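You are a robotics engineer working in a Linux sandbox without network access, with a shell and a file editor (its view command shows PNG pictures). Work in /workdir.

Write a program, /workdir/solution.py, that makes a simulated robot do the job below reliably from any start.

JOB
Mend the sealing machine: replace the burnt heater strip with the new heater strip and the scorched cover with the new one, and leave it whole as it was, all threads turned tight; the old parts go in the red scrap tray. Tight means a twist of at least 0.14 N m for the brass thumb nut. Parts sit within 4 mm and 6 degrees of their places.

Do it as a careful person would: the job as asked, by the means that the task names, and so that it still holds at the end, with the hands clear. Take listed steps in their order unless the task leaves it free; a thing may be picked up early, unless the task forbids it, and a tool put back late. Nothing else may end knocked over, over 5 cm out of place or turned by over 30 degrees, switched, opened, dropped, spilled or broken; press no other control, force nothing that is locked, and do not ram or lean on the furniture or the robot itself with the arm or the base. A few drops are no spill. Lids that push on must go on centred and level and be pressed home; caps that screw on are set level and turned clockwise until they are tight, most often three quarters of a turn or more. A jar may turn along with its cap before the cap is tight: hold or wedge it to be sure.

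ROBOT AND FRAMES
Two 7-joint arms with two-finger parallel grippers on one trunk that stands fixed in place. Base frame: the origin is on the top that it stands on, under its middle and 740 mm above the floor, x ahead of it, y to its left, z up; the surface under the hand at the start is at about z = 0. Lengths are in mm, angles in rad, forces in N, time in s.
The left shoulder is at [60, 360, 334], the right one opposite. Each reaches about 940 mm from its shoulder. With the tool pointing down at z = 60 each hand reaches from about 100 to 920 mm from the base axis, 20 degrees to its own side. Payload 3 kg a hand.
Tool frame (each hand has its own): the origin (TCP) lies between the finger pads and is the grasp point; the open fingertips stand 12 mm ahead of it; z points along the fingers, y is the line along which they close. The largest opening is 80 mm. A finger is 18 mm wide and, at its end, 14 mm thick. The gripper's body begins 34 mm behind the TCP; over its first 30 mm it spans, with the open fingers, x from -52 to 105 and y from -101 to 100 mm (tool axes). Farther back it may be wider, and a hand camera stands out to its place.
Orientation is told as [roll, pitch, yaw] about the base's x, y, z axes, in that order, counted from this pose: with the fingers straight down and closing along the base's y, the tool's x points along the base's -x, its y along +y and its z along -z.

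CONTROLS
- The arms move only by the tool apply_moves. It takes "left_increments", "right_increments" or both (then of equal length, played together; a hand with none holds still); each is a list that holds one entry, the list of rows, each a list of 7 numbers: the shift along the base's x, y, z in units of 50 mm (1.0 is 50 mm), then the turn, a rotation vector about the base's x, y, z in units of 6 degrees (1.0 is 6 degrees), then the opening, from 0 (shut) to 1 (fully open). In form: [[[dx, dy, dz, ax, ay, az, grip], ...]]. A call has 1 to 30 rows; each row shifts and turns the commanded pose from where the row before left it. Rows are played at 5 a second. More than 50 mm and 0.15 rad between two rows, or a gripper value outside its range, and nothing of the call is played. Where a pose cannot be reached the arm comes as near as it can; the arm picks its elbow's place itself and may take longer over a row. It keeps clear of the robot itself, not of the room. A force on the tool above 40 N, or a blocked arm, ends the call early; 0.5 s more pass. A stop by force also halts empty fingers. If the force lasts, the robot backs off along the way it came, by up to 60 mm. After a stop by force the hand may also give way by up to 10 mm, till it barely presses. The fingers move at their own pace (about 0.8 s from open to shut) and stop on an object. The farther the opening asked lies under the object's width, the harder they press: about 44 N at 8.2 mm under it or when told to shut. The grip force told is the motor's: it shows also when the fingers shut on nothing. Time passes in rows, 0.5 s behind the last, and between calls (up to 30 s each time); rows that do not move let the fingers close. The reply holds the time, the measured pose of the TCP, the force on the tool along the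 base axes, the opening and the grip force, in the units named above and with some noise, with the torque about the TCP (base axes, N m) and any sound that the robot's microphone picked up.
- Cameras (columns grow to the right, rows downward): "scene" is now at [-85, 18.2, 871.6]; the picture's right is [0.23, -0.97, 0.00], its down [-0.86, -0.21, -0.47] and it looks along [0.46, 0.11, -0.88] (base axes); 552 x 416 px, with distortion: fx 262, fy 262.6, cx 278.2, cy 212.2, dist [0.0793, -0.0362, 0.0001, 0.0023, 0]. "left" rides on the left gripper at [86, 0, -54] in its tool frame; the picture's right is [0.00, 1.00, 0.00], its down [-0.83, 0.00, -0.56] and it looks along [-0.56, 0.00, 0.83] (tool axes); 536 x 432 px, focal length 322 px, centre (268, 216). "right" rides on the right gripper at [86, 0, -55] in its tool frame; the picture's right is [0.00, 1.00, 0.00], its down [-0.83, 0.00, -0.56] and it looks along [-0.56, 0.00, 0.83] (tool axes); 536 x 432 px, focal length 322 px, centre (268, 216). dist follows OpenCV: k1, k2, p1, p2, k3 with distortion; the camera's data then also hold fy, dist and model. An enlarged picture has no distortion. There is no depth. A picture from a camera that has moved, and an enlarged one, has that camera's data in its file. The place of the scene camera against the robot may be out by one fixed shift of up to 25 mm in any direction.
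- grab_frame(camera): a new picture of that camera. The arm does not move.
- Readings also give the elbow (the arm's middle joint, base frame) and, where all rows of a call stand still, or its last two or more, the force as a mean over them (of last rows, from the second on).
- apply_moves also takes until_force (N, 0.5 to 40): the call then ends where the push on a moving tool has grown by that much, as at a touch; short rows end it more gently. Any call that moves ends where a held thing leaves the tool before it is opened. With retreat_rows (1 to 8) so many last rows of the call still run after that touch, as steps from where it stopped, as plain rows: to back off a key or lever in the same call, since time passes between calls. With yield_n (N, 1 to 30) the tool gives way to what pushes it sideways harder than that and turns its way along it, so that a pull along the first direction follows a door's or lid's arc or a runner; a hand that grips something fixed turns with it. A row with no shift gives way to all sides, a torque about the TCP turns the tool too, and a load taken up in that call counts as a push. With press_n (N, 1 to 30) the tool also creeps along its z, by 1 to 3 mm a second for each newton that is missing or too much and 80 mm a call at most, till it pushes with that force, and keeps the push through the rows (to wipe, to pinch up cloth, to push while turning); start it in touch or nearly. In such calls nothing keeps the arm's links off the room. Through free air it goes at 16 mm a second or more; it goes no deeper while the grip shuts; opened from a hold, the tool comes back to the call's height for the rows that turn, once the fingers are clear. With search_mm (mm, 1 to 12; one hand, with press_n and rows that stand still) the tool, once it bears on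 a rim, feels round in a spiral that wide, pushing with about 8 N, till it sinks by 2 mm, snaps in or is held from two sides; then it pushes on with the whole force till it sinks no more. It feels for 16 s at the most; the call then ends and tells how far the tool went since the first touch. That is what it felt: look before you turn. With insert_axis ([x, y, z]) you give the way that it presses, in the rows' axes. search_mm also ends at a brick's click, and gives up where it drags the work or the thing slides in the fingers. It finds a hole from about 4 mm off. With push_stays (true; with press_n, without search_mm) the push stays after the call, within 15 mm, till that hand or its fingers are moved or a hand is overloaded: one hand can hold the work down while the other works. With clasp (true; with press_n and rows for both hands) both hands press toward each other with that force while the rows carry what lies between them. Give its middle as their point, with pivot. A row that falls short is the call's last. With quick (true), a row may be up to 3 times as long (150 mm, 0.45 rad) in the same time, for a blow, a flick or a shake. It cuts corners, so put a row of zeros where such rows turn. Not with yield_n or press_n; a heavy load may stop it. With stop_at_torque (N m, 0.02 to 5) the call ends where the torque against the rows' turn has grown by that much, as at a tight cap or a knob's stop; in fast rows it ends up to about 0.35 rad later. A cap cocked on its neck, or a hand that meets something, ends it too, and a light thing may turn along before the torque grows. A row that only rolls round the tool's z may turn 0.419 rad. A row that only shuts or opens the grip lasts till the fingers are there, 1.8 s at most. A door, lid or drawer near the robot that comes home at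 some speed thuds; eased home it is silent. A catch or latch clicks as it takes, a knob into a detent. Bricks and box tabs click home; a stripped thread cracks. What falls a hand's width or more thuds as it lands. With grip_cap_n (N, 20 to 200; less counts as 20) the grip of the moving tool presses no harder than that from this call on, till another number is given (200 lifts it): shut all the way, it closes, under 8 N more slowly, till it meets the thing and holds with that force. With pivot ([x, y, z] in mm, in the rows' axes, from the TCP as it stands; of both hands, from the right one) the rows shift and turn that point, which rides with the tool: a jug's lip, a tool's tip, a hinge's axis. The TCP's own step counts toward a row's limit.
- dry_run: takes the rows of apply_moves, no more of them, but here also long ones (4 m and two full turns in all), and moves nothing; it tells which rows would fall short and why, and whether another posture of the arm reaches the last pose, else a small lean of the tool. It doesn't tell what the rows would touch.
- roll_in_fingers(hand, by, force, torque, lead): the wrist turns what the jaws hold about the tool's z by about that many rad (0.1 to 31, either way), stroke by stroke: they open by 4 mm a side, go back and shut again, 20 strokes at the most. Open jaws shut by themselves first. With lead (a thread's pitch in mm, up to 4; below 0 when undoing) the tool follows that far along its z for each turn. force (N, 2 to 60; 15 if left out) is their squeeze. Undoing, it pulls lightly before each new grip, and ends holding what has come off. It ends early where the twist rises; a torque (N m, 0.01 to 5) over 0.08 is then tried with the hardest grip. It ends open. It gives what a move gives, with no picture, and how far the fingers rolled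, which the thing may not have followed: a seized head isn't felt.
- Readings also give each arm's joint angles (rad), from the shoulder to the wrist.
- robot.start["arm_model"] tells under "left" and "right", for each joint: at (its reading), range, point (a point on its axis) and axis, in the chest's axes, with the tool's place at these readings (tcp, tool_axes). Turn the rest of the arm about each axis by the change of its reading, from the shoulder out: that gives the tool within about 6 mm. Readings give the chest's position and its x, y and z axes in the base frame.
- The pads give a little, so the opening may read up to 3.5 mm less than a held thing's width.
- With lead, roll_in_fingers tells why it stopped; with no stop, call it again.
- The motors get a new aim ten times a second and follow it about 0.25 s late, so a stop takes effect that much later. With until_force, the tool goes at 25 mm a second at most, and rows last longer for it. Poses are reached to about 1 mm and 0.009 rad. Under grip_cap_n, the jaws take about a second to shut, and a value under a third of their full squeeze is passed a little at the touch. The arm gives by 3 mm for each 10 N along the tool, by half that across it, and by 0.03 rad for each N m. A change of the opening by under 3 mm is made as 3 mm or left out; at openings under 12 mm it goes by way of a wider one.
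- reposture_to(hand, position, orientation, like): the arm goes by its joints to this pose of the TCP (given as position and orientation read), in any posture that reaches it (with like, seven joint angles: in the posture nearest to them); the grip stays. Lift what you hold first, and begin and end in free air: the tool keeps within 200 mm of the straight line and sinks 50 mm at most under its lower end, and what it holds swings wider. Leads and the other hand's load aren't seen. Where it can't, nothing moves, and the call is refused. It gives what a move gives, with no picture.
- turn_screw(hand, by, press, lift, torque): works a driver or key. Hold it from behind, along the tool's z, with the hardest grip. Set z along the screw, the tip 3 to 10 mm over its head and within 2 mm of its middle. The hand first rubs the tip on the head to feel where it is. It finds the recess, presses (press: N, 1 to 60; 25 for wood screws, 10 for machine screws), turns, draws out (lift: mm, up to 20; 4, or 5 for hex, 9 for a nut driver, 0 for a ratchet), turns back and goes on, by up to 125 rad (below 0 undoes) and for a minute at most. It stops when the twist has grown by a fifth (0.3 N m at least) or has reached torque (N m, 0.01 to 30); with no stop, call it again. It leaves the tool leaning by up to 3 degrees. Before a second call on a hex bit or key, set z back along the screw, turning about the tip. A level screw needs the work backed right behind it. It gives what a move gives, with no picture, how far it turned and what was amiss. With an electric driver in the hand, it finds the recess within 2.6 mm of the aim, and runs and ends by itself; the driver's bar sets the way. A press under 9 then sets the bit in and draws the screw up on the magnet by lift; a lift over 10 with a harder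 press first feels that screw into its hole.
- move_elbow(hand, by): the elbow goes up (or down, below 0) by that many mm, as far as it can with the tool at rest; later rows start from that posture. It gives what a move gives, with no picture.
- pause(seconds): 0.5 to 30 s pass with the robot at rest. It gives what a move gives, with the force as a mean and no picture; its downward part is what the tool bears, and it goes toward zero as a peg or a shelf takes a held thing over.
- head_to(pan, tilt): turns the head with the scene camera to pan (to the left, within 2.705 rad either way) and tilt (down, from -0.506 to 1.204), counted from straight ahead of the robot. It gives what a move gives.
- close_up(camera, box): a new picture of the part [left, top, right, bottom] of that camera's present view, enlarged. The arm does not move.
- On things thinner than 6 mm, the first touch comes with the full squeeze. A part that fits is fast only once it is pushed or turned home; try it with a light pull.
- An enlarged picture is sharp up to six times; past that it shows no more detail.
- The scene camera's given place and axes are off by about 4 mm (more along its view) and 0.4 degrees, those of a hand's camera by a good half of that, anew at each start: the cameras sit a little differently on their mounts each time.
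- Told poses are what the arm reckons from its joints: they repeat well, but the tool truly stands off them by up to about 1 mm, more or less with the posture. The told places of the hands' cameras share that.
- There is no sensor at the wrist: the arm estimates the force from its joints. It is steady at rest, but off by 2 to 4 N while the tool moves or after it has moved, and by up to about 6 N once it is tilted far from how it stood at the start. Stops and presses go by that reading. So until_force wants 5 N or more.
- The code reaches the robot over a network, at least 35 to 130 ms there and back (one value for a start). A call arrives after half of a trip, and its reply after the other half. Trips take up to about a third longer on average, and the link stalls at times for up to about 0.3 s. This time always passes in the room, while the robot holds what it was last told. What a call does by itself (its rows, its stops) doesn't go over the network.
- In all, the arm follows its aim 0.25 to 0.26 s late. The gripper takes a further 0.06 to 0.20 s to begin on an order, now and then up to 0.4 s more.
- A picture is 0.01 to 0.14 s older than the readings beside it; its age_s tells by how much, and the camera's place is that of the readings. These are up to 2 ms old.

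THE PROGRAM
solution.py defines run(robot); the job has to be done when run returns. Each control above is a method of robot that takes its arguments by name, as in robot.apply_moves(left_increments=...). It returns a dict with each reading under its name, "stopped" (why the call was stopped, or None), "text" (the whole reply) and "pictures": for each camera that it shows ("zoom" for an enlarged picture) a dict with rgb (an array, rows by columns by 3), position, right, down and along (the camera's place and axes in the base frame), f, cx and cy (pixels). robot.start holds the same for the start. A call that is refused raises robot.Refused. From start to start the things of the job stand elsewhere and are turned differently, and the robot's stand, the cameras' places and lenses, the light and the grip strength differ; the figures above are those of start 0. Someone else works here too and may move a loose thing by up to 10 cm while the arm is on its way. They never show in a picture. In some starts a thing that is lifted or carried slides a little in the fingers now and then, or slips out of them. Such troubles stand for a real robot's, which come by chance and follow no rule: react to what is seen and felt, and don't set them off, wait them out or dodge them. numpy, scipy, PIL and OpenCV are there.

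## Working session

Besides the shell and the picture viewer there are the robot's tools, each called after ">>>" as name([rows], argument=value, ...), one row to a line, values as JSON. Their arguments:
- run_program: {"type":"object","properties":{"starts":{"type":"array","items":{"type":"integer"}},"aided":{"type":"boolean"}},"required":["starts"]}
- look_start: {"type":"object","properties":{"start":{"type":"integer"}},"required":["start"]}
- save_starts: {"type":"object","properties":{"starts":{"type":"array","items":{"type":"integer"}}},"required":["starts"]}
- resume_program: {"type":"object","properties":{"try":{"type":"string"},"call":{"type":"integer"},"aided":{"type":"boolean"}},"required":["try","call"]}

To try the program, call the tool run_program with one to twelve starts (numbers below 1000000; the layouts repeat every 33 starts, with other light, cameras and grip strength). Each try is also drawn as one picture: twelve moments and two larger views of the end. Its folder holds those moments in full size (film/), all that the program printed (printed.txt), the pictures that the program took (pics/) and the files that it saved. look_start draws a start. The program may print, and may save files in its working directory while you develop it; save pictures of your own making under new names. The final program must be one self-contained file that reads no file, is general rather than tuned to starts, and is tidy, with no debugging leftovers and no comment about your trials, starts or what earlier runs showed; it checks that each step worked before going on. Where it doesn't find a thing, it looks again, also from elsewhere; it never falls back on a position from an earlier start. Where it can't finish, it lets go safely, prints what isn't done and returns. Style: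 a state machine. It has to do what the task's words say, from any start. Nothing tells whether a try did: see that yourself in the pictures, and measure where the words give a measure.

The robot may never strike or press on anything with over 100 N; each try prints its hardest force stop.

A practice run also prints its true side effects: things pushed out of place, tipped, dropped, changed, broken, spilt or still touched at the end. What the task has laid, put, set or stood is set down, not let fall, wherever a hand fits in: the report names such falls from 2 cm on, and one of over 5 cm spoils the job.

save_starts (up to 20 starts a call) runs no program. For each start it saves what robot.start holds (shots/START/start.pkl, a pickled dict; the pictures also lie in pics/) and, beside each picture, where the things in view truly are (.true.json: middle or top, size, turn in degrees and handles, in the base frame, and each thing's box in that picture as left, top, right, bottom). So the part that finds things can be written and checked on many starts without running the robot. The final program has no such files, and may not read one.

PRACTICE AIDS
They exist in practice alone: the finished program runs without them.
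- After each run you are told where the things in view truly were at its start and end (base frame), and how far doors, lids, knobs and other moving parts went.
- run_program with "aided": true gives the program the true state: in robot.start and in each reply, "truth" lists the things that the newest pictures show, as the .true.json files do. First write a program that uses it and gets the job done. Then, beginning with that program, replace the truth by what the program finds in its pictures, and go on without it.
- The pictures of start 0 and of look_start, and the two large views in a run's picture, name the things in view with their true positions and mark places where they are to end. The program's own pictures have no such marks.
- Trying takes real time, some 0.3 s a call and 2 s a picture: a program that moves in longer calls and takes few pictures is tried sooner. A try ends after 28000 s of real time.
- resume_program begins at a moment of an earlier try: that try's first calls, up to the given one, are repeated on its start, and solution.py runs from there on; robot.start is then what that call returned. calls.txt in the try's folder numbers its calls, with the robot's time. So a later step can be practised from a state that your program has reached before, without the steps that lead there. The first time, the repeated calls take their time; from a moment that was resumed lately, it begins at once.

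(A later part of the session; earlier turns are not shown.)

View /workdir/pics/m.png

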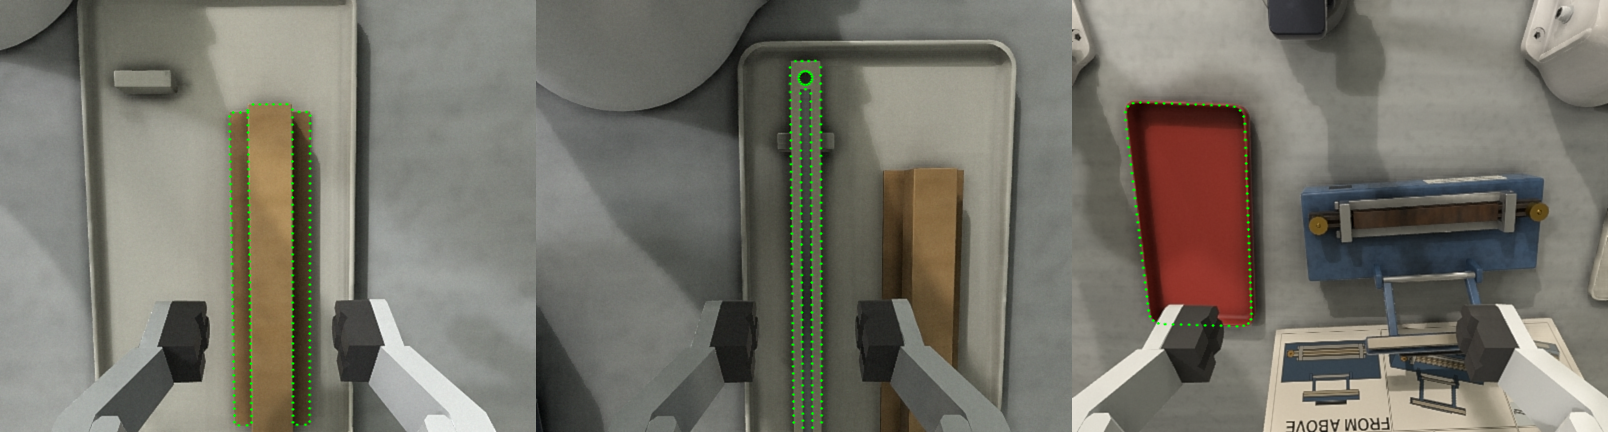

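```bash
cd /workdir; ls; wc -l src/*.py tools/*.py; cat src/a_geometry.py src/b_things.py
```

```text
pics
runs
shots
solution.py
src
start0
tools
  115 src/a_geometry.py
  104 src/b_things.py
  226 src/c_vision.py
   27 tools/bundle.py
   17 tools/col.py
   48 tools/dv.py
   20 tools/e1.py
   46 tools/e10.py
   24 tools/e11.py
   74 tools/e12.py
   14 tools/e13.py
   55 tools/e14.py
   13 tools/e15.py
   24 tools/e16.py
   27 tools/e2.py
   22 tools/e3.py
   18 tools/e4.py
   35 tools/e5.py
    6 tools/e6.py
   18 tools/e7.py
   27 tools/e8.py
   22 tools/e9.py
   16 tools/fing.py
   57 tools/fing2.py
    8 tools/geo1.py
   17 tools/geo2.py
   35 tools/geo3.py
   27 tools/geo4.py
  135 tools/lib.py
   12 tools/meas.py
    1 tools/model0.py
    9 tools/mont.py
   16 tools/ortho.py
    8 tools/sh.py
   26 tools/t_search.py
   12 tools/tab.py
 1361 total
"""Mend the bar sealer: exchange its heater strip and its cover, and put the old ones in the scrap tray.

Lengths are in mm. A pose is a 4 x 4 matrix. Every part has its origin in the middle of its underside and its x along
its length. The sealer's origin is on the table under the middle of the jaw, and its hinge lies toward its -y.
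"""
import itertools
import re
from collections import Counter, namedtuple

import cv2
import numpy as np
from scipy.fft import fft2, ifft2, next_fast_len
from scipy.ndimage import gaussian_filter1d, maximum_filter
from scipy.spatial import ConvexHull
from scipy.spatial.transform import Rotation

# ------------------------------------------------------------------------------------------------------------ poses

FINGERS_DOWN = np.diag([-1.0, 1.0, -1.0])
inv = np.linalg.inv


def rigid(turn=np.eye(3), place=(0, 0, 0)):
    pose = np.eye(4)
    pose[:3, :3], pose[:3, 3] = turn, place
    return pose


def flat(x=0.0, y=0.0, z=0.0, yaw=0.0):
    """A level pose, turned by yaw degrees."""
    return rigid(Rotation.from_euler("z", yaw, degrees=True).as_matrix(), (x, y, z))


def nudge(step):
    """The pose for a shift (three lengths) and a turn (a rotation vector in degrees)."""
    return rigid(Rotation.from_rotvec(step[3:], degrees=True).as_matrix(), step[:3])


def tool_at(x=0.0, y=0.0, z=0.0, yaw=0.0, lean=0.0):
    """A tool pose with the fingers down; a lean tips them toward the camera's side, so it looks more steeply down."""
    return rigid(Rotation.from_euler("ZY", [yaw, lean], degrees=True).as_matrix() @ FINGERS_DOWN, (x, y, z))


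def moved(pose, points):
    return np.asarray(points, float) @ pose[:3, :3].T + pose[:3, 3]


def raised(pose, by):
    return flat(z=by) @ pose


def heading(pose):
    return np.degrees(np.arctan2(pose[1, 0], pose[0, 0]))


def wrap(angle, period=360):
    return (angle + period / 2) % period - period / 2


def turn_between(start, end):
    return Rotation.from_matrix(end[:3, :3] @ start[:3, :3].T).as_rotvec()


def distance(one, other):
    """How far apart two poses are, seen from above."""
    return np.linalg.norm(one[:2, 3] - other[:2, 3])


def unit(vectors):
    return vectors / np.maximum(np.linalg.norm(vectors, axis=-1, keepdims=True), 1e-9)


# ----------------------------------------------------------------------------------------------------------- shapes

Edge = namedtuple("Edge", "start end face other_face radius")


class Solid:
    """A convex piece of a thing. It hides what lies behind it, and its edges are looked for in the pictures."""

    def __init__(self, corners, edges=(), opaque=True):
        self.corners, self.edges = np.array(corners, float), list(edges)
        self.planes = np.unique(ConvexHull(self.corners).equations.round(6), axis=0) if opaque else None


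def prism(outline, low, high, radius=0.0, edges="all"):
    """An upright prism on an anticlockwise outline. With no height it is a mark on a surface."""
    outline, up = np.array(outline, float), np.array([0.0, 0.0, 1.0])
    foot, top = (np.c_[outline, np.full(len(outline), z)] for z in (low, high))
    sides = unit(np.cross(np.roll(top, -1, 0) - top, up))
    found = []
    for i in range(len(outline) if edges else 0):
        j = (i + 1) % len(outline)
        found.append(Edge(top[i], top[j], up, sides[i], radius))
        if edges == "all" and high > low:
            found += [Edge(foot[i], foot[j], -up, sides[i], radius), Edge(foot[j], top[j], sides[i], sides[j], radius)]
    return Solid(np.r_[foot, top], found, high > low)


def box(x, y, z, **style):
    (x0, x1), (y0, y1) = sorted(x), sorted(y)
    return prism([(x0, y0), (x1, y0), (x1, y1), (x0, y1)], *z, **style)


def drum(x, y, across, z, **style):
    angles = np.linspace(0, 2 * np.pi, 16, endpoint=False)
    return prism(np.c_[np.cos(angles), np.sin(angles)] * across / 1.987 + (x, y), *z, **style)


def block(x, y, z):
    return Solid(list(itertools.product(x, y, z)))


def both(half):
    return -half, half
# ----------------------------------------------------------------------------------------------------------- things

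SIDES = (-1, 1)
STUD_AT, STUD_TOP, DECK, TRAY_FLOOR, RESTS = 128.0, 81.5, 52.0, 6.0, 18.0
THREAD_PITCH, THREAD_LENGTH = 0.8, 5.0

# Where the fingers take a part: along it toward the camera, above its underside, the tool's lean, the opening
# before, and the opening that is read once they hold it.
Hold = namedtuple("Hold", "along height lean opening width")
# solids give the edges; face is the half length, half width and height of a patch with the thing's own colour, and
# tint is that colour against the table's, as log(red / green) and log(blue / green).
Shape = namedtuple("Shape", "solids face tint grain hold")


class Part:
    def __init__(self, name, shape, seat=None):
        self.name, self.seat = name, seat
        self.solids, self.face, self.tint, self.grain, self.hold = shape
        corners = np.concatenate([solid.corners for solid in self.solids])
        self.bulk = block(*zip(corners.min(0), corners.max(0)))
        self.length = np.ptp(corners[:, 0])


def rounded_outline(half_length, half_width, corner):
    return [(sx * (half_length - corner) + corner * np.cos(a), sy * (half_width - corner) + corner * np.sin(a))
            for k, (sx, sy) in enumerate([(1, 1), (-1, 1), (-1, -1), (1, -1)])
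            for a in np.linspace(k, k + 1, 4) * np.pi / 2]


def strip_shape(tint):
    solids = [box(both(136), both(7), (0, 5)), box(both(123), both(2.5), (5, 5))]
    solids += [drum(s * STUD_AT, 0, 6.6, (5, 5)) for s in SIDES]
    return Shape(solids, (120, 7, 5), tint, 1.4, Hold(33, 8.5, 30, 32, 13.0))


def cover_shape(tint):
    solids = [box(both(86), both(10.5), (2, 18)), box(both(86), both(21), (0, 2))]
    return Shape(solids, (86, 10.5, 18), tint, 1.8, Hold(0, 18.5, 30, 40, 20.3))


def frame_shape():
    solids = [box(both(102), (s * 12.4, s * 23), (0, 8), radius=0.6) for s in SIDES]
    solids += [box((s * 90, s * 102), both(23), (18, 24), radius=0.6, edges="top") for s in SIDES]
    solids += [box((s * 90, s * 102), (t * 12.4, t * 23), (8, 18), edges=None) for s in SIDES for t in SIDES]
    return Shape(solids, None, None, 1.5, Hold(15, 13, 0, 64, 45.4))


def nut_shape():
    return Shape([drum(0, 0, 21.7, (0, 14)), drum(0, 0, 5.2, (14, 14))], (8, 8, 14), (0.25, -0.84), 1.2,
                 Hold(0, 15, 0, 31, 20.2))


def sealer_shape():
    solids = [box(both(150), (-85, 35), (1.8, DECK), radius=4.1), box(both(88), both(6.1), (DECK, 62))]
    for s in SIDES:
        solids += [box((s * 88, s * 141), both(10.5), (DECK, 62), radius=1), drum(s * STUD_AT, 0, 5, (62, 80)),
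                   box((s * 56.3, s * 64), (-63.4, -82.5), (DECK, 88), radius=2)]
        solids += [box((s * 103.5, s * 108), (t * 13.6, t * 23), (DECK, 62), radius=1.3) for t in SIDES]
    return Shape(solids, None, (-0.22, 0.25), 2.6, None)


SCORCHED = (0.24, -0.19)
SEALER = Part("sealer", sealer_shape())
TRAY = Part("scrap tray", Shape([prism(rounded_outline(154.5, 74.5, 16), 0, 22, edges="top")], (150, 70, 22),
                                (0.94, -0.12), 2.6, None))
FRAME = Part("clip frame", frame_shape(), flat(z=54))
OLD_COVER = Part("scorched cover", cover_shape(SCORCHED), flat(z=DECK))
NEW_COVER = Part("new cover", cover_shape((0.24, -0.37)), flat(z=DECK))
OLD_STRIP = Part("burnt strip", strip_shape(None), flat(z=62))
NEW_STRIP = Part("new strip", strip_shape(None), flat(z=62))
RIGHT_NUT = Part("right nut", nut_shape(), flat(-STUD_AT, 0, 67))
LEFT_NUT = Part("left nut", nut_shape(), flat(STUD_AT, 0, 67))
NUTS = (RIGHT_NUT, LEFT_NUT)
NUT_RESTS = {RIGHT_NUT: flat(-130, -56, DECK), LEFT_NUT: flat(-84, -40, DECK)}

# The sealer's raised arm, and the room that the leaflet on its stand may take up behind it.
SEALER_ARM = [Solid([(s * x, -73 - run + side, 82 + run + side) for x in (43.5, 55) for run in (0, 62)
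                     for side in both(5.5)]) for s in SIDES]
SEALER_ARM += [block(both(56), (-77, -69), (78, 86)), block(both(82), (-152, -111), (124, 162))]
LEAFLET_ROOM = Solid([(x, y, z) for x in (-255, 285) for y, z in ((-150, 0), (-235, 280), (-450, 280), (-450, 0))])
# The head's pole, the arms' feet and the room's side, in the base frame.
FIXTURES = [drum(0, 0, 100, (0, 900), edges=None), block((-500, 1200), (690, 900), (0, 1200))]
FIXTURES += [drum(60, s * 360, 170, (0, 440), edges=None) for s in SIDES]

# The hand, in the tool's frame.
PAD_LINES = [((8.69, 9.48, 9.48), (9.09, 9.40, -4.93)), ((7.98, 8.06, -6.09), (-5.95, 8.05, -6.07)),
             ((-7.43, 0.99, -6.27), (-7.36, 7.28, -6.47)), ((8.00, 2.48, 9.98), (8.25, 12.92, 10.15)),
             ((9.02, 14.26, 8.38), (9.00, 14.33, -4.57)), ((9.39, 1.00, -6.00), (9.72, 7.99, -6.24))]
HAND_BODY = [block(both(21), both(101), (-100, -36)), block((-52, -21), both(18), (-84, -47)),
             block((21, 111), both(20), (-90, -52)), drum(0, 0, 120, (-270, -100), edges=None)]


def pad_lines(opening):
    """The lines on the finger pads by which a hand's camera finds its own place."""
    ends = [(np.array(line) + (0, opening / 2, 0)) * (1, s, 1) for line in PAD_LINES for s in SIDES]
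    return [Solid([], [Edge(a, b, np.array([1.0, 0, 0]), np.zeros(3), 0.0) for a, b in ends], opaque=False)]


def fingers(opening):
    half = opening / 2
    tips = [block(both(9), (s * half, s * (half + 14.3)), (-6.3, 12)) for s in SIDES]
    links = [Solid([(x, s * (half + y), z) for x in both(9.5)
                    for y, z in ((8, -6), (16, -5), (32, -22), (32, -36), (14, -36))]) for s in SIDES]
    return tips + links
```

```bash
cd /workdir; cat src/c_vision.py; cat tools/dv.py; cat tools/t_search.py
```

```text
# ----------------------------------------------------------------------------------------------------------- vision

Fit = namedtuple("Fit", "pose support seen spread")
Marks = namedtuple("Marks", "points tangents")
LYING = (2.0, 2.0, 0, 0, 0, 1.5)


class View:
    """A picture with the pose of its camera, the solids that stand in its way, and the table's colour in it."""

    def __init__(self, picture, camera, screens=(), white=None):
        self.rgb = np.asarray(picture["rgb"], np.float32)
        self.f, self.middle = float(picture["f"]), np.array([picture["cx"], picture["cy"]], float) - 0.5
        self.camera, self.screens = camera, list(screens)
        self.size = np.array(self.rgb.shape[1::-1])
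        self.tone = cv2.GaussianBlur(np.sqrt(self.rgb / np.percentile(self.rgb, 90) + 0.02), (0, 0), 0.6)
        logs = np.log(cv2.GaussianBlur(self.rgb, (0, 0), 1.0) + 4)
        hues = logs[..., ::2] - logs[..., 1:2]
        self.white = np.median(hues[:300], axis=(0, 1)) if white is None else white
        self.hues = (hues - self.white).astype(np.float32)

    def likeness(self, tint):
        """From 0 to 1, how near each pixel's colour is to the tint."""
        return np.exp(-((self.hues - tint) ** 2).sum(2) / (2 * (0.05 + 0.15 * np.linalg.norm(tint)) ** 2), dtype="f")

    def pixels(self, points):
        local = moved(inv(self.camera), points)
        return self.middle + self.f * local[..., :2] / np.maximum(local[..., 2:], 1e-3)

    def inside(self, pixels, margin):
        return ((pixels > margin) & (pixels < self.size - 1 - margin)).all(-1)

    def open_to(self, points, things, margin):
        """Which points are hidden by none of the things, each a pair of solids and a pose, grown by the margin."""
        free = np.ones(len(points), bool)
        for solids, pose in things:
            eye, local = moved(inv(pose), self.camera[:3, 3]), moved(inv(pose), points)
            for planes in (solid.planes for solid in solids if solid.planes is not None):
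                gap = planes[:, :3] @ eye + planes[:, 3] - margin
                rate = (eye - local) @ planes[:, :3].T
                reach = gap / np.where(np.abs(rate) < 1e-9, 1e-9, rate)
                enter, leave = np.where(rate > 0, reach, 0).max(1), np.where(rate > 0, 1, np.minimum(reach, 1)).min(1)
                free &= enter >= leave
        return free


def sample(image, pixels):
    pixels = np.asarray(pixels, np.float32)
    return cv2.remap(image, pixels[..., 0], pixels[..., 1], cv2.INTER_LINEAR, borderMode=cv2.BORDER_REPLICATE)


def visible_marks(view, solids, pose, others=(), spacing=7.0):
    """Points on the edges that the view should show, in the thing's own frame; spacing is in pixels."""
    eye = moved(inv(pose), view.camera[:3, 3])
    rows = [np.zeros((0, 9))]
    for start, end, face, other_face, radius in (edge for solid in solids for edge in solid.edges):
        facing = int(face @ (eye - start) > 0) + int(other_face @ (eye - start) > 0)
        if facing == 0 or (facing == 2 and (radius > 0.9 or face @ other_face > 0.7)):
            continue
        middle, length, tangent = (start + end) / 2, np.linalg.norm(end - start), unit(end - start)
        count = int(np.clip(round(length * view.f / np.linalg.norm(eye - middle) / spacing), 1, 80))
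        sharp = middle + np.outer((np.arange(count) + 0.5) / count - 0.5, tangent) * max(length - 2 * radius, 0)
        outward = face + other_face
        grazing = unit(np.cross(middle - eye, tangent) if facing == 1 else outward)
        rounded = sharp + radius * (grazing * np.sign(grazing @ outward) - outward)
        rows.append(np.c_[sharp, rounded, np.tile(tangent, (count, 1))])
    sharp, points, tangents = np.split(np.concatenate(rows), 3, 1)
    world = moved(pose, sharp + 0.8 * unit(eye - sharp))
    keep = view.inside(view.pixels(world), 3) & (np.abs((unit(points - eye) * tangents).sum(1)) < 0.95)
    keep &= view.open_to(world, [(solids, pose), *others], -0.15) & view.open_to(world, view.screens, 1.2)
    return Marks(points[keep], tangents[keep])


def edge_profiles(view, pose, marks, reach):
    """For each mark: the edge strength across it, pixel by pixel, and how far each of six motions shifts it."""
    here = view.pixels(moved(pose, marks.points))
    along = unit(view.pixels(moved(pose, marks.points + 0.1 * marks.tangents)) - here)
    across = along[:, ::-1] * (1, -1)
    shifts = np.stack([((view.pixels(moved(pose @ nudge(0.01 * step), marks.points)) - here) * across).sum(1) / 0.01
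                       for step in np.eye(6)], 1)
    line = here[:, None] + np.arange(-reach - 1, reach + 2)[:, None] * across[:, None]
    tone = sum(sample(view.tone, line + side * along[:, None]) for side in (-2, -1, 0, 1, 2)) / 5
    return np.linalg.norm(tone[:, 2:] - tone[:, :-2], axis=2), shifts


def nearest_edges(strength, reach):
    """The offset and the strength of the best edge near the middle of each profile."""
    before, at, after = strength[:, :-2], strength[:, 1:-1], strength[:, 2:]
    offsets = np.arange(1 - reach, reach) + 0.5 * (after - before) / np.maximum(2 * at - before - after, 1e-6)
    peak = np.where((at >= before) & (at > after), at, 0)
    best = np.argmax(np.sqrt(peak) * np.exp(-0.5 * (np.clip(offsets, -9, 9) / 1.6) ** 2), 1)[:, None]
    return np.take_along_axis(offsets, best, 1)[:, 0], np.take_along_axis(peak, best, 1)[:, 0]


def sweep(views, marks, pose, spans):
    """The motion, within the spans, that lays the marks on the most edge."""
    reach = 45
    strength, shifts = map(np.concatenate, zip(*(edge_profiles(v, pose, m, reach) for v, m in zip(views, marks))))
    steps = np.ceil(spans * np.percentile(np.abs(shifts), 90, axis=0) / 1.5)
    while np.prod(2 * steps + 1) * len(shifts) > 6e6:
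        steps[np.argmax(steps)] -= 1
    grid = np.array(list(itertools.product(*(np.linspace(-s, s, 2 * int(n) + 1) * (n > 0)
                                             for s, n in zip(spans, steps)))))
    blur = np.median(np.linalg.norm(shifts * spans / np.maximum(steps, 1), axis=1)) / 3
    edge = strength / (strength + 0.06)
    edge = gaussian_filter1d(edge - gaussian_filter1d(edge, 4, axis=1), max(blur, 0.3), axis=1)
    columns = np.clip(np.rint(grid @ shifts.T).astype(int) + reach, 0, 2 * reach)
    weight = 1 / np.sqrt(((np.abs(unit(shifts[:, :3]) @ unit(shifts[:, :3]).T)) > 0.9).sum(1).clip(8))
    score = edge[np.arange(len(shifts)), columns] @ weight / weight.sum()
    return grid[np.argmax(score - 0.002 * ((grid / np.maximum(spans, 1e-9)) ** 2).sum(1))]


def fit(views, solids, pose, spans=LYING, others=(), loose=None):
    """Lay a thing's edges on those in the views.

    spans tells how far it may be off in each of the six motions of its own frame; loose may free further motions for
    the last, fine steps. The result holds the share of the marks that found an edge, their number, and how well each
    motion is known.
    """
    spans = np.array(spans, float)
    doubt = np.maximum(spans, 1e-4) if loose is None else np.maximum(spans, loose).clip(1e-4)
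    total, first = np.zeros(6), pose
    for round_ in range(5):
        if round_ < 2:
            marks = [visible_marks(view, solids, pose, others) for view in views]
            views, marks = [v for v, m in zip(views, marks) if len(m.points)], [m for m in marks if len(m.points)]
            if sum(len(m.points) for m in marks) < 6:
                return Fit(first, 0.0, 0, np.full(6, np.inf))
        if round_ == 0:
            step = sweep(views, marks, pose, spans)
        else:
            strength, shifts = map(np.concatenate, zip(*(edge_profiles(v, pose, m, 4) for v, m in zip(views, marks))))
            offset, peak = nearest_edges(strength, 4)
            step = np.zeros(6)
            for scale in (1.2, 0.8, 0.6):
                weight = peak ** 2 / (peak ** 2 + 0.04 ** 2) / (1 + ((offset - shifts @ step) / scale) ** 2) ** 2
                normal = shifts.T @ (shifts * weight[:, None]) + np.diag(1 / doubt ** 2)
                step = np.linalg.solve(normal, shifts.T @ (weight * offset) - total / doubt ** 2)
        pose, total = pose @ nudge(step), total + step
    found = (np.abs(offset - shifts @ step) < 1.2) & (peak > 0.02)
    crosswise = np.abs(np.concatenate([m.tangents for m in marks])[:, 1]) > 0.7
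    support = min(found[group].mean() for group in (crosswise, ~crosswise) if group.sum() >= 3)
    return Fit(pose, support, len(found), np.sqrt(np.diag(inv(normal))))


def face_of(part):
    """Corners of the patch that has the part's colour."""
    if part.face is None:
        return part.solids[0].corners[4:]
    x, y, z = part.face
    return np.array([(-x, -y, z), (x, -y, z), (x, y, z), (-x, y, z)], float)


def colour_share(view, part, pose, others=()):
    """The share of the part's visible face that has its colour."""
    if part.tint is None:
        return 1.0
    a, b, _, d = face_of(part)
    steps = np.linspace(0.1, 0.9, 9)
    points = moved(pose, [a + i * (b - a) + j * (d - a) + (0, 0, 0.5) for i in steps for j in steps])
    pixels = view.pixels(points)
    pixels = pixels[view.inside(pixels, 1) & view.open_to(points, [*view.screens, *others], 0)]
    return (sample(view.likeness(part.tint), pixels[None]) > 0.2).mean() if len(pixels) > 3 else 1.0


def stencil(count, grain, outlines):
    """Lines (pairs of ends) and filled polygons drawn on a square that wraps round its corner."""
    canvas = np.zeros((count, count), np.uint8)
    for outline in outlines:
        points = np.rint((outline / grain + count // 2) * 16).astype(np.int32)
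        if len(points) == 2:
            cv2.line(canvas, *map(tuple, points.tolist()), 255, 1, cv2.LINE_AA, 4)
        else:
            cv2.fillConvexPoly(canvas, points, 255, cv2.LINE_AA, 4)
    return np.fft.ifftshift(canvas).astype(np.float32) / 255


def candidates(view, part, guess, reach, swing, most=6):
    """The likeliest level poses of a part within reach (mm) and swing (degrees) of the guess, and at its height."""
    grain = part.grain
    count = next_fast_len(int((2 * reach + 1.15 * part.length + 30) / grain))
    axis = (np.arange(count) - count // 2) * grain
    plan = np.stack(np.meshgrid(axis, axis), -1)
    blur = max(0.4 * grain * view.f / np.linalg.norm(view.camera[:3, 3] - guess[:3, 3]), 0.3)

    def from_above(image, height):
        points = np.dstack([plan + guess[:2, 3], np.full((count, count), guess[2, 3] + height)])
        pixels = view.pixels(points)
        free = view.open_to(points[::4, ::4].reshape(-1, 3), view.screens, 2).reshape(points[::4, ::4].shape[:2])
        shown = view.inside(pixels, 2) & free.repeat(4, 0).repeat(4, 1)[:count, :count]
        return sample(cv2.GaussianBlur(image, (0, 0), blur), pixels), shown

    layers = {}
    for edge in (edge for solid in part.solids for edge in solid.edges if edge.face[2] > 0.9):
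        if part.length < 30 or np.linalg.norm(edge.end - edge.start) > 15:
            direction = np.angle(complex(*(edge.end - edge.start)[:2])) % np.pi
            layers.setdefault(edge.start[2], {}).setdefault(round(direction, 2), []).append([edge.start, edge.end])
    fields = {}
    for height in layers:
        tone, shown = from_above(view.tone, height)
        slope = cv2.Sobel(tone, -1, 1, 0) / 8 + 1j * cv2.Sobel(tone, -1, 0, 1) / 8
        fields[height] = fft2(-(slope ** 2).sum(2) / ((np.abs(slope) ** 2).sum(2) + 0.025 ** 2) * shown)
    if part.tint is not None:
        like, shown = from_above(view.likeness(part.tint), face_of(part)[0, 2])
        colour = fft2(np.where(shown, like, 0.2))

    turns = 1 if swing == 0 else int(swing * np.radians(part.length) / grain / 1.5) | 1
    yaws = heading(guess) + np.linspace(-swing, swing, turns)
    scores = []
    for yaw in yaws:
        def drawn(outlines):
            return stencil(count, grain, [moved(flat(yaw=yaw), outline)[:, :2] for outline in outlines])
        patterns = {height: sum(drawn(lines) * np.exp(2j * (direction + np.radians(yaw)), dtype=np.complex64)
                                for direction, lines in groups.items()) for height, groups in layers.items()}
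        spectrum = sum(fields[height] * fft2(pattern).conj() for height, pattern in patterns.items())
        spectrum /= sum(np.abs(pattern).sum() for pattern in patterns.values())
        if part.tint is not None:
            face = face_of(part)
            inner = drawn([face])
            ring = drawn([face + 26 * np.sign(face)]) - drawn([face + 14 * np.sign(face)])
            spectrum += colour * fft2(inner / inner.sum() - 0.6 * ring / ring.sum()).conj()
        scores.append(ifft2(spectrum).real)
    best, yaw_index = np.max(scores, 0), np.argmax(scores, 0)
    peaks = np.argwhere((best == maximum_filter(best, 5)) & (np.linalg.norm(plan, axis=2) < reach))
    peaks = sorted(map(tuple, peaks), key=lambda peak: -best[peak])[:most]
    return [flat(*(plan[peak] + guess[:2, 3]), guess[2, 3], yaws[yaw_index[peak]]) for peak in peaks]
import json,glob,os,sys
import numpy as np
np.set_printoptions(suppress=True,precision=2,linewidth=220)
def source(parts='abcdefg'): return '\n\n'.join(open(f).read() for f in sorted(glob.glob('/workdir/src/*.py')) if os.path.basename(f)[0] in parts)
exec(compile(source(os.environ.get('PARTS','abc')),'src','exec'))
def loadpic(n):
    p=json.load(open(n+'.json')); p['rgb']=cv2.imread(n+'.png')[:,:,::-1].copy()
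    p['told']=rigid(Rotation.from_matrix(np.array([p['right'],p['down'],p['along']]).T).as_matrix(),p['position'])
    if 'tcp' in p: p['tool']=rigid(Rotation.from_euler('xyz',p['rpy']).as_matrix()@FINGERS_DOWN,p['tcp'])
    if os.path.exists(n+'.true'): p['truth']=json.load(open(n+'.true'))
    return p
def draw(view,items,scale=1,others=()):
    im=cv2.resize(view.rgb[:,:,::-1].astype(np.uint8),None,fx=scale,fy=scale,interpolation=cv2.INTER_CUBIC)
    for k,(solids,pose) in enumerate(items):
        m=visible_marks(view,solids,pose,[it for j,it in enumerate(items) if j!=k]+list(others),spacing=7/scale)
        for u,v in (view.pixels(moved(pose,m.points))+.5)*scale-.5: cv2.circle(im,(int(round(u*16)),int(round(v*16))),12,[(0,255,0),(255,0,255),(0,255,255),(0,0,255),(255,255,0)][k%5],-1,cv2.LINE_AA,4)
    return im
def sheet(ims,nc,out='/workdir/pics/m.png'):
    H=max(i.shape[0] for i in ims);W=max(i.shape[1] for i in ims); M=np.zeros((-(-len(ims)//nc)*H,nc*W,3),np.uint8)
    for k,i in enumerate(ims): M[k//nc*H:k//nc*H+i.shape[0],k%nc*W:k%nc*W+i.shape[1]]=i
    cv2.imwrite(out,M)
import pickle
def cview(n,s=0,h='R'):
    p=loadpic('/workdir/runs/'+n); v=View(p,p['told']@pickle.load(open('/workdir/tools/cal2.pkl','rb'))[s,h][0]); v.p=p; return v
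def bp(v,u,w,z):
    d=v.camera[:3,:3]@np.r_[(np.array([u,w])-v.middle)/v.f,1]; return v.camera[:3,3]+d*(z-v.camera[2,3])/d[2]
def tri(*obs):
    A=np.zeros((3,3));b=np.zeros(3)
    for v,u,w in obs:
        d=unit(v.camera[:3,:3]@np.r_[(np.array([u,w])-v.middle)/v.f,1]);M=np.eye(3)-np.outer(d,d);A+=M;b+=M@v.camera[:3,3]
    return np.linalg.solve(A,b)
def escore(V,solids,pose,others=(),sig=1.2):
    t=n=0
    for v,q in zip(V,pose if isinstance(pose,list) else [pose]*len(V)):
        m=visible_marks(v,solids,q,others,spacing=9)
        if not len(m.points): continue
        here=v.pixels(moved(q,m.points)); al=unit(v.pixels(moved(q,m.points+.1*m.tangents))-here); ac=al[:,::-1]*(1,-1)
        g=np.linalg.norm(sum(sample(v.tone,(here+ac+k*al)[:,None])-sample(v.tone,(here-ac+k*al)[:,None]) for k in(-2,0,2))[:,0]/3,axis=1)
        t+=np.sqrt(g).sum(); n+=len(g)
    return t/max(n,1)
def tune(V,make,P,pose,span=2,others=(),rounds=2,fixed=()):
    for r in range(rounds):
        for k in P:
            if k in fixed: continue
            for sp in([span,span/5] if r==0 else [span/4]):
                c=P[k]+np.linspace(-sp,sp,11); c=c[c>=0] if k[0]=='r' else c
                P[k]=round(float(c[np.argmax([escore(V,make({**P,k:x}),pose,others) for x in c])]),2)
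    print(P); return P
from dv import *
import time
NAME={'bar sealer':SEALER,'red scrap tray':TRAY,'clip frame':FRAME,'new cover':NEW_COVER,'new heater strip':NEW_STRIP,'scorched cover':OLD_COVER,'burnt heater strip':OLD_STRIP,'brass thumb nut':RIGHT_NUT}
def tpose(t):
    if t['name']=='bar sealer': return flat(*t['centre'][:2],0,t['yaw']+180)@flat(0,25)
    return flat(*t['centre'][:2],t['foot_top_z'][0],t['yaw']+(90 if 'tray' in t['name'] else 0))
rng=np.random.default_rng(0)
for s in(0,24):
    W={}
    for n,h,names in(('Rs0','R',['bar sealer','red scrap tray']),('Lsp0','L',['new cover','new heater strip']),('f3','R',['clip frame']),('t2','R',['clip frame','scorched cover','burnt heater strip']),('o2','R',['brass thumb nut'])):
        if s==24 and n in('t2','o2'): continue
        v=cview(f'015_start{s}/{n}',s,h); v=View(v.p,v.camera,[(fingers(v.p['width']),v.p['tool'])],W.get(h)); W[h]=v.white
        for t in v.p['truth']:
            if t['name'] in names and 'centre' in t:
                part=NAME[t['name']]; P=tpose(t); g=flat(*rng.uniform(-60,60,2))@P@flat(yaw=rng.uniform(-20,20)); t0=time.time()
                C=candidates(v,part,g,130,0 if part is RIGHT_NUT else 35); t1=time.time(); o=[]
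                for c in C[:4]:
                    r=fit([v],part.solids,c,(4,4,0,0,0,0 if part is RIGHT_NUT else 2),loose=(0,0,1,0,0,0)); e=inv(P)@r.pose
                    o.append(f"{e[:3,3].round(1)} {wrap(heading(e),180):.1f} s{r.support:.2f} n{r.seen} c{colour_share(v,part,r.pose):.2f}")
                print(s,n,t['name'],f'{t1-t0:.2f}s {time.time()-t1:.2f}s',' | '.join(o))
v=cview('015_start0/nh0'); ims=[]
for v in(v,cview('015_start0/Rs0')):
    im=v.rgb[:,:,::-1].astype(np.uint8).copy()
    for so in fingers(v.p['width']): cv2.polylines(im,[cv2.convexHull(v.pixels(moved(v.p['tool'],so.corners)).astype(np.int32))],True,(0,255,0))
    ims.append(im[250:])
sheet(ims,2)
```

```bash
cd /workdir; cat tools/lib.py; cat tools/mk.sh
```

```text
import numpy as np, cv2, json, pickle
from scipy.spatial.transform import Rotation as Rot
R0=np.diag([-1.,1.,-1.])
def rot_of(rpy): return Rot.from_euler('xyz',rpy).as_matrix()@R0
def rpy_of(R): return Rot.from_matrix(R@R0.T).as_euler('xyz')
class H:
    def __init__(s,robot):
        s.r=robot; s.last=robot.start; s.grip={h:robot.start[h+'_width']/80 if robot.start[h+'_grasp_force']<5 else 0 for h in('left','right')}; s.n=0; s.cmd={h:(s.pos(h),s.rot(h)) for h in('left','right')}; s.grip={h:min(1,v) for h,v in s.grip.items()}
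    def upd(s,rep):
        if 'left_position' in rep: s.last=rep
        return rep
    def pos(s,h): return np.array(s.last[h+'_position'],float)
    def rot(s,h): return rot_of(s.last[h+'_orientation'])
    def rows(s,h,p,R=None,g=None,step=40,astep=0.14,n=None):
        p0,R_0=s.cmd[h]; s.cmd[h]=(np.array(p,float),R if R is not None else R_0)
        d=np.array(p,float)-p0
        rv=Rot.from_matrix(R@R_0.T).as_rotvec() if R is not None else np.zeros(3)
        n=n or max(1,int(np.ceil(max(np.linalg.norm(d)/step,np.linalg.norm(rv)/astep))))
        if g is not None: s.grip[h]=g
        return [list(d/n/50)+list(rv/n/np.radians(6))+[s.grip[h]] for _ in range(n)]
    def go(s,h,p,R=None,g=None,step=40,astep=0.14,n=None,**kw):
        rows=s.rows(h,p,R,g,step,astep,n)
        while rows:
            rep=s.upd(s.r.apply_moves(**{h+'_increments':[rows[:30]]},**kw)); rows=rows[30:]
            if rep['stopped'] or any('out of reach' in k for k in rep): s.sync(h); break
        s.show(h,rep)
        return rep
    def sync(s,h): s.cmd[h]=(s.pos(h),s.rot(h))
    def show(s,h,rep,tag=''):
        print(tag,h,'t',rep['time_s'],'p',rep[h+'_position'],'o',rep[h+'_orientation'],'F',rep[h+'_contact_force'],'T',rep[h+'_torque'],'w',rep[h+'_width'],'gf',rep[h+'_grasp_force'],'stop',rep['stopped'], {k:v for k,v in rep.items() if k not in s.r.start and k!='truth' and 'joints allow' not in k and 'stops so' not in k and 'stopped in' not in k})
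    def save(s,pic,name):
        cv2.imwrite(name+'.png',pic['rgb'][:,:,::-1])
        json.dump({k:(np.asarray(v).tolist()) for k,v in pic.items() if k!='rgb'},open(name+'.json','w'))
    def snap(s,cam,name=None,box=None):
        if box is None: pic=s.r.grab_frame(camera=cam)['pictures'][cam]
        else: pic=s.r.close_up(camera=cam,box=[int(b) for b in box])['pictures']['zoom']
        if name: s.save(pic,name)
        return pic
def Rz(a): return Rot.from_euler('z',a,degrees=True).as_matrix()
def Ry(a): return Rot.from_euler('y',a,degrees=True).as_matrix()
def Rx(a): return Rot.from_euler('x',a,degrees=True).as_matrix()
def thing(rep,name): return [t for t in rep['truth'] if t['name']==name]
CAM=np.array([86.,0,-54]); ALONG=np.array([-0.5626,0,0.8267])
def proj(pic,P):
    d=np.atleast_2d(P)-np.asarray(pic['position'])
    z=d@np.asarray(pic['along']); x=d@np.asarray(pic['right'])/z; y=d@np.asarray(pic['down'])/z
    return np.stack([pic['cx']+pic['f']*x,pic['cy']+pic.get('fy',pic['f'])*y],-1)
def aim(target,R,dist):
    return np.array(target,float)-R@ALONG*dist-R@CAM
def zoomat(h,cam,pic,P,mm,name):
    u,v=proj(pic,P)[0]; d=(np.array(P)-pic['position'])@pic['along']; r=max(mm/d*pic['f'],45)
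    u=np.clip(u,r,536-r); v=np.clip(v,r*.806,432-r*.806)
    return h.snap(cam,name,[u-r,v-r*.806,u+r,v+r*.806])
import sys
_log=open('log.txt','w')
_print=print
def print(*a):
    _print(*a,file=_log); _log.flush()
def tr(h,name):
    rep=h.r.grab_frame(camera='scene')
    for t in thing(rep,name): print('  truth',name,t['centre'],t['yaw'],t['tilt'],t['foot_top_z'])
def fine(h,a,P,R,up=4):
    P=np.array(P,float); off=np.zeros(3)
    for i in range(3):
        h.go(a,P+off+[0,0,up],R); h.go(a,P+off,R,n=1)
        e=P-h.pos(a)
        if np.abs(e).max()<0.35: break
        off+=e
    return off
def grip(h,a,g,n=5): return h.go(a,h.cmd[a][0],None,g=g,n=n)
def tail(rep): print(rep['text'][rep['text'].find('head pan'):].replace('\n',' | '))
def dry(h,a,wps):
    p0,R_0=h.cmd[a]; rows=[]
    for p,R in wps:
        p=np.array(p,float); rv=Rot.from_matrix(R@R_0.T).as_rotvec()
        rows.append(list((p-p0)/50)+list(rv/np.radians(6))+[h.grip[a]]); p0,R_0=p,R
    return h.r.dry_run(**{a+'_increments':[rows]})
def roll_rows(h,a,ang,g,step=0.41):
    n=max(1,int(np.ceil(abs(ang)/step))); p,R=h.cmd[a]; z=R[:,2].copy()
    h.cmd[a]=(p,Rot.from_rotvec(z*ang).as_matrix()@R); h.grip[a]=g
    return [[0,0,0]+list(z*ang/n/np.radians(6))+[g]]*n
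def still(h,a,g,n=1):
    h.grip[a]=g; return [[0,0,0,0,0,0,g]]*n
def play(h,a,rows,**kw):
    rep=h.upd(h.r.apply_moves(**{a+'_increments':[rows]},**kw))
    if rep['stopped'] or any('out of reach' in k for k in rep): h.sync(a)
    h.show(a,rep); return rep
def j7(h,a): return h.last[a+'_joint angles'][6]
def setdown(h,a,z,R):
    p=h.cmd[a][0]; h.go(a,[p[0],p[1],z+4],R); h.go(a,[p[0],p[1],z-3],R,step=0.6,until_force=6)
def fk(model,q):
    p=np.array(model['tcp'],float); A=np.array(model['tool_axes'],float).T
    for i in range(6,-1,-1):
        M=Rot.from_rotvec(np.array(model['axis'][i])*(q[i]-model['at'][i])).as_matrix(); c=np.array(model['point'][i])
        p=c+M@(p-c); A=M@A
    return p+[0,0,334],Rot.from_matrix(A).as_matrix()
def fine(h,a,P,R,up=4):
    P=np.array(P,float)
    for i in range(3):
        h.go(a,P+[0,0,up],R); h.go(a,P,R,n=1)
        e=P-h.pos(a); w=Rot.from_matrix(R@h.rot(a).T).as_rotvec()
        if np.abs(e).max()<0.4 and np.abs(w).max()<0.004: break
        h.cmd[a]=(P-e*.8,Rot.from_rotvec(-w*.7).as_matrix()@R)
    return np.zeros(3)
_snap=H.snap
def snap(s,cam,name=None,box=None):
    rep=s.r.grab_frame(camera=cam) if box is None else s.r.close_up(camera=cam,box=[int(b) for b in box])
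    pic=rep['pictures'][cam if box is None else 'zoom']
    if 'truth' in rep: s.truth=rep['truth']
    if name:
        q=dict(pic)
        if cam!='scene': q.update(tcp=s.pos(cam),rpy=s.last[cam+'_orientation'],width=s.last[cam+'_width'])
        s.save(q,name); json.dump(getattr(s,'truth',[]),open(name+'.true','w'))
    return pic
H.snap=snap
def free_range(h,a,mid):
    p,R=h.cmd[a]; out=[]
    for sg in(-1,1):
        rows=[[0,0,0,0,0,sg*10/6,h.grip[a]]]*14
        t=h.r.dry_run(**{a+'_increments':[rows]})['text']
        import re
        m=re.search(r'row (\d+)',t); out.append(140 if 'every' in t else (int(m.group(1))-1)*10)
    return out
def fkq(model,q):
    p=np.array(model['tcp'],float); A=np.array(model['tool_axes'],float).T
    for i in range(6,-1,-1):
        M=Rot.from_rotvec(np.array(model['axis'][i])*(q[i]-model['at'][i])).as_matrix(); c=np.array(model['point'][i])
        p=c+M@(p-c); A=M@A
    return p+[0,0,334],Rot.from_matrix(A).as_matrix()
def ikq(model,p,R,like,wl=None):
    from scipy.optimize import least_squares
    like=np.array(like,float); rg=np.array(model['range']); wl=np.ones(7)*.02 if wl is None else np.array(wl)
    def f(q):
        a,A=fkq(model,q); return np.r_[(a-p)/10,Rot.from_matrix(A@R.T).as_rotvec()*30,(q-like)*wl]
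    return least_squares(f,np.clip(like,rg[:,0]+1e-3,rg[:,1]-1e-3),bounds=(rg[:,0],rg[:,1])).x
#!/bin/bash
cat /workdir/tools/lib.py "$1" > /workdir/solution.py
```

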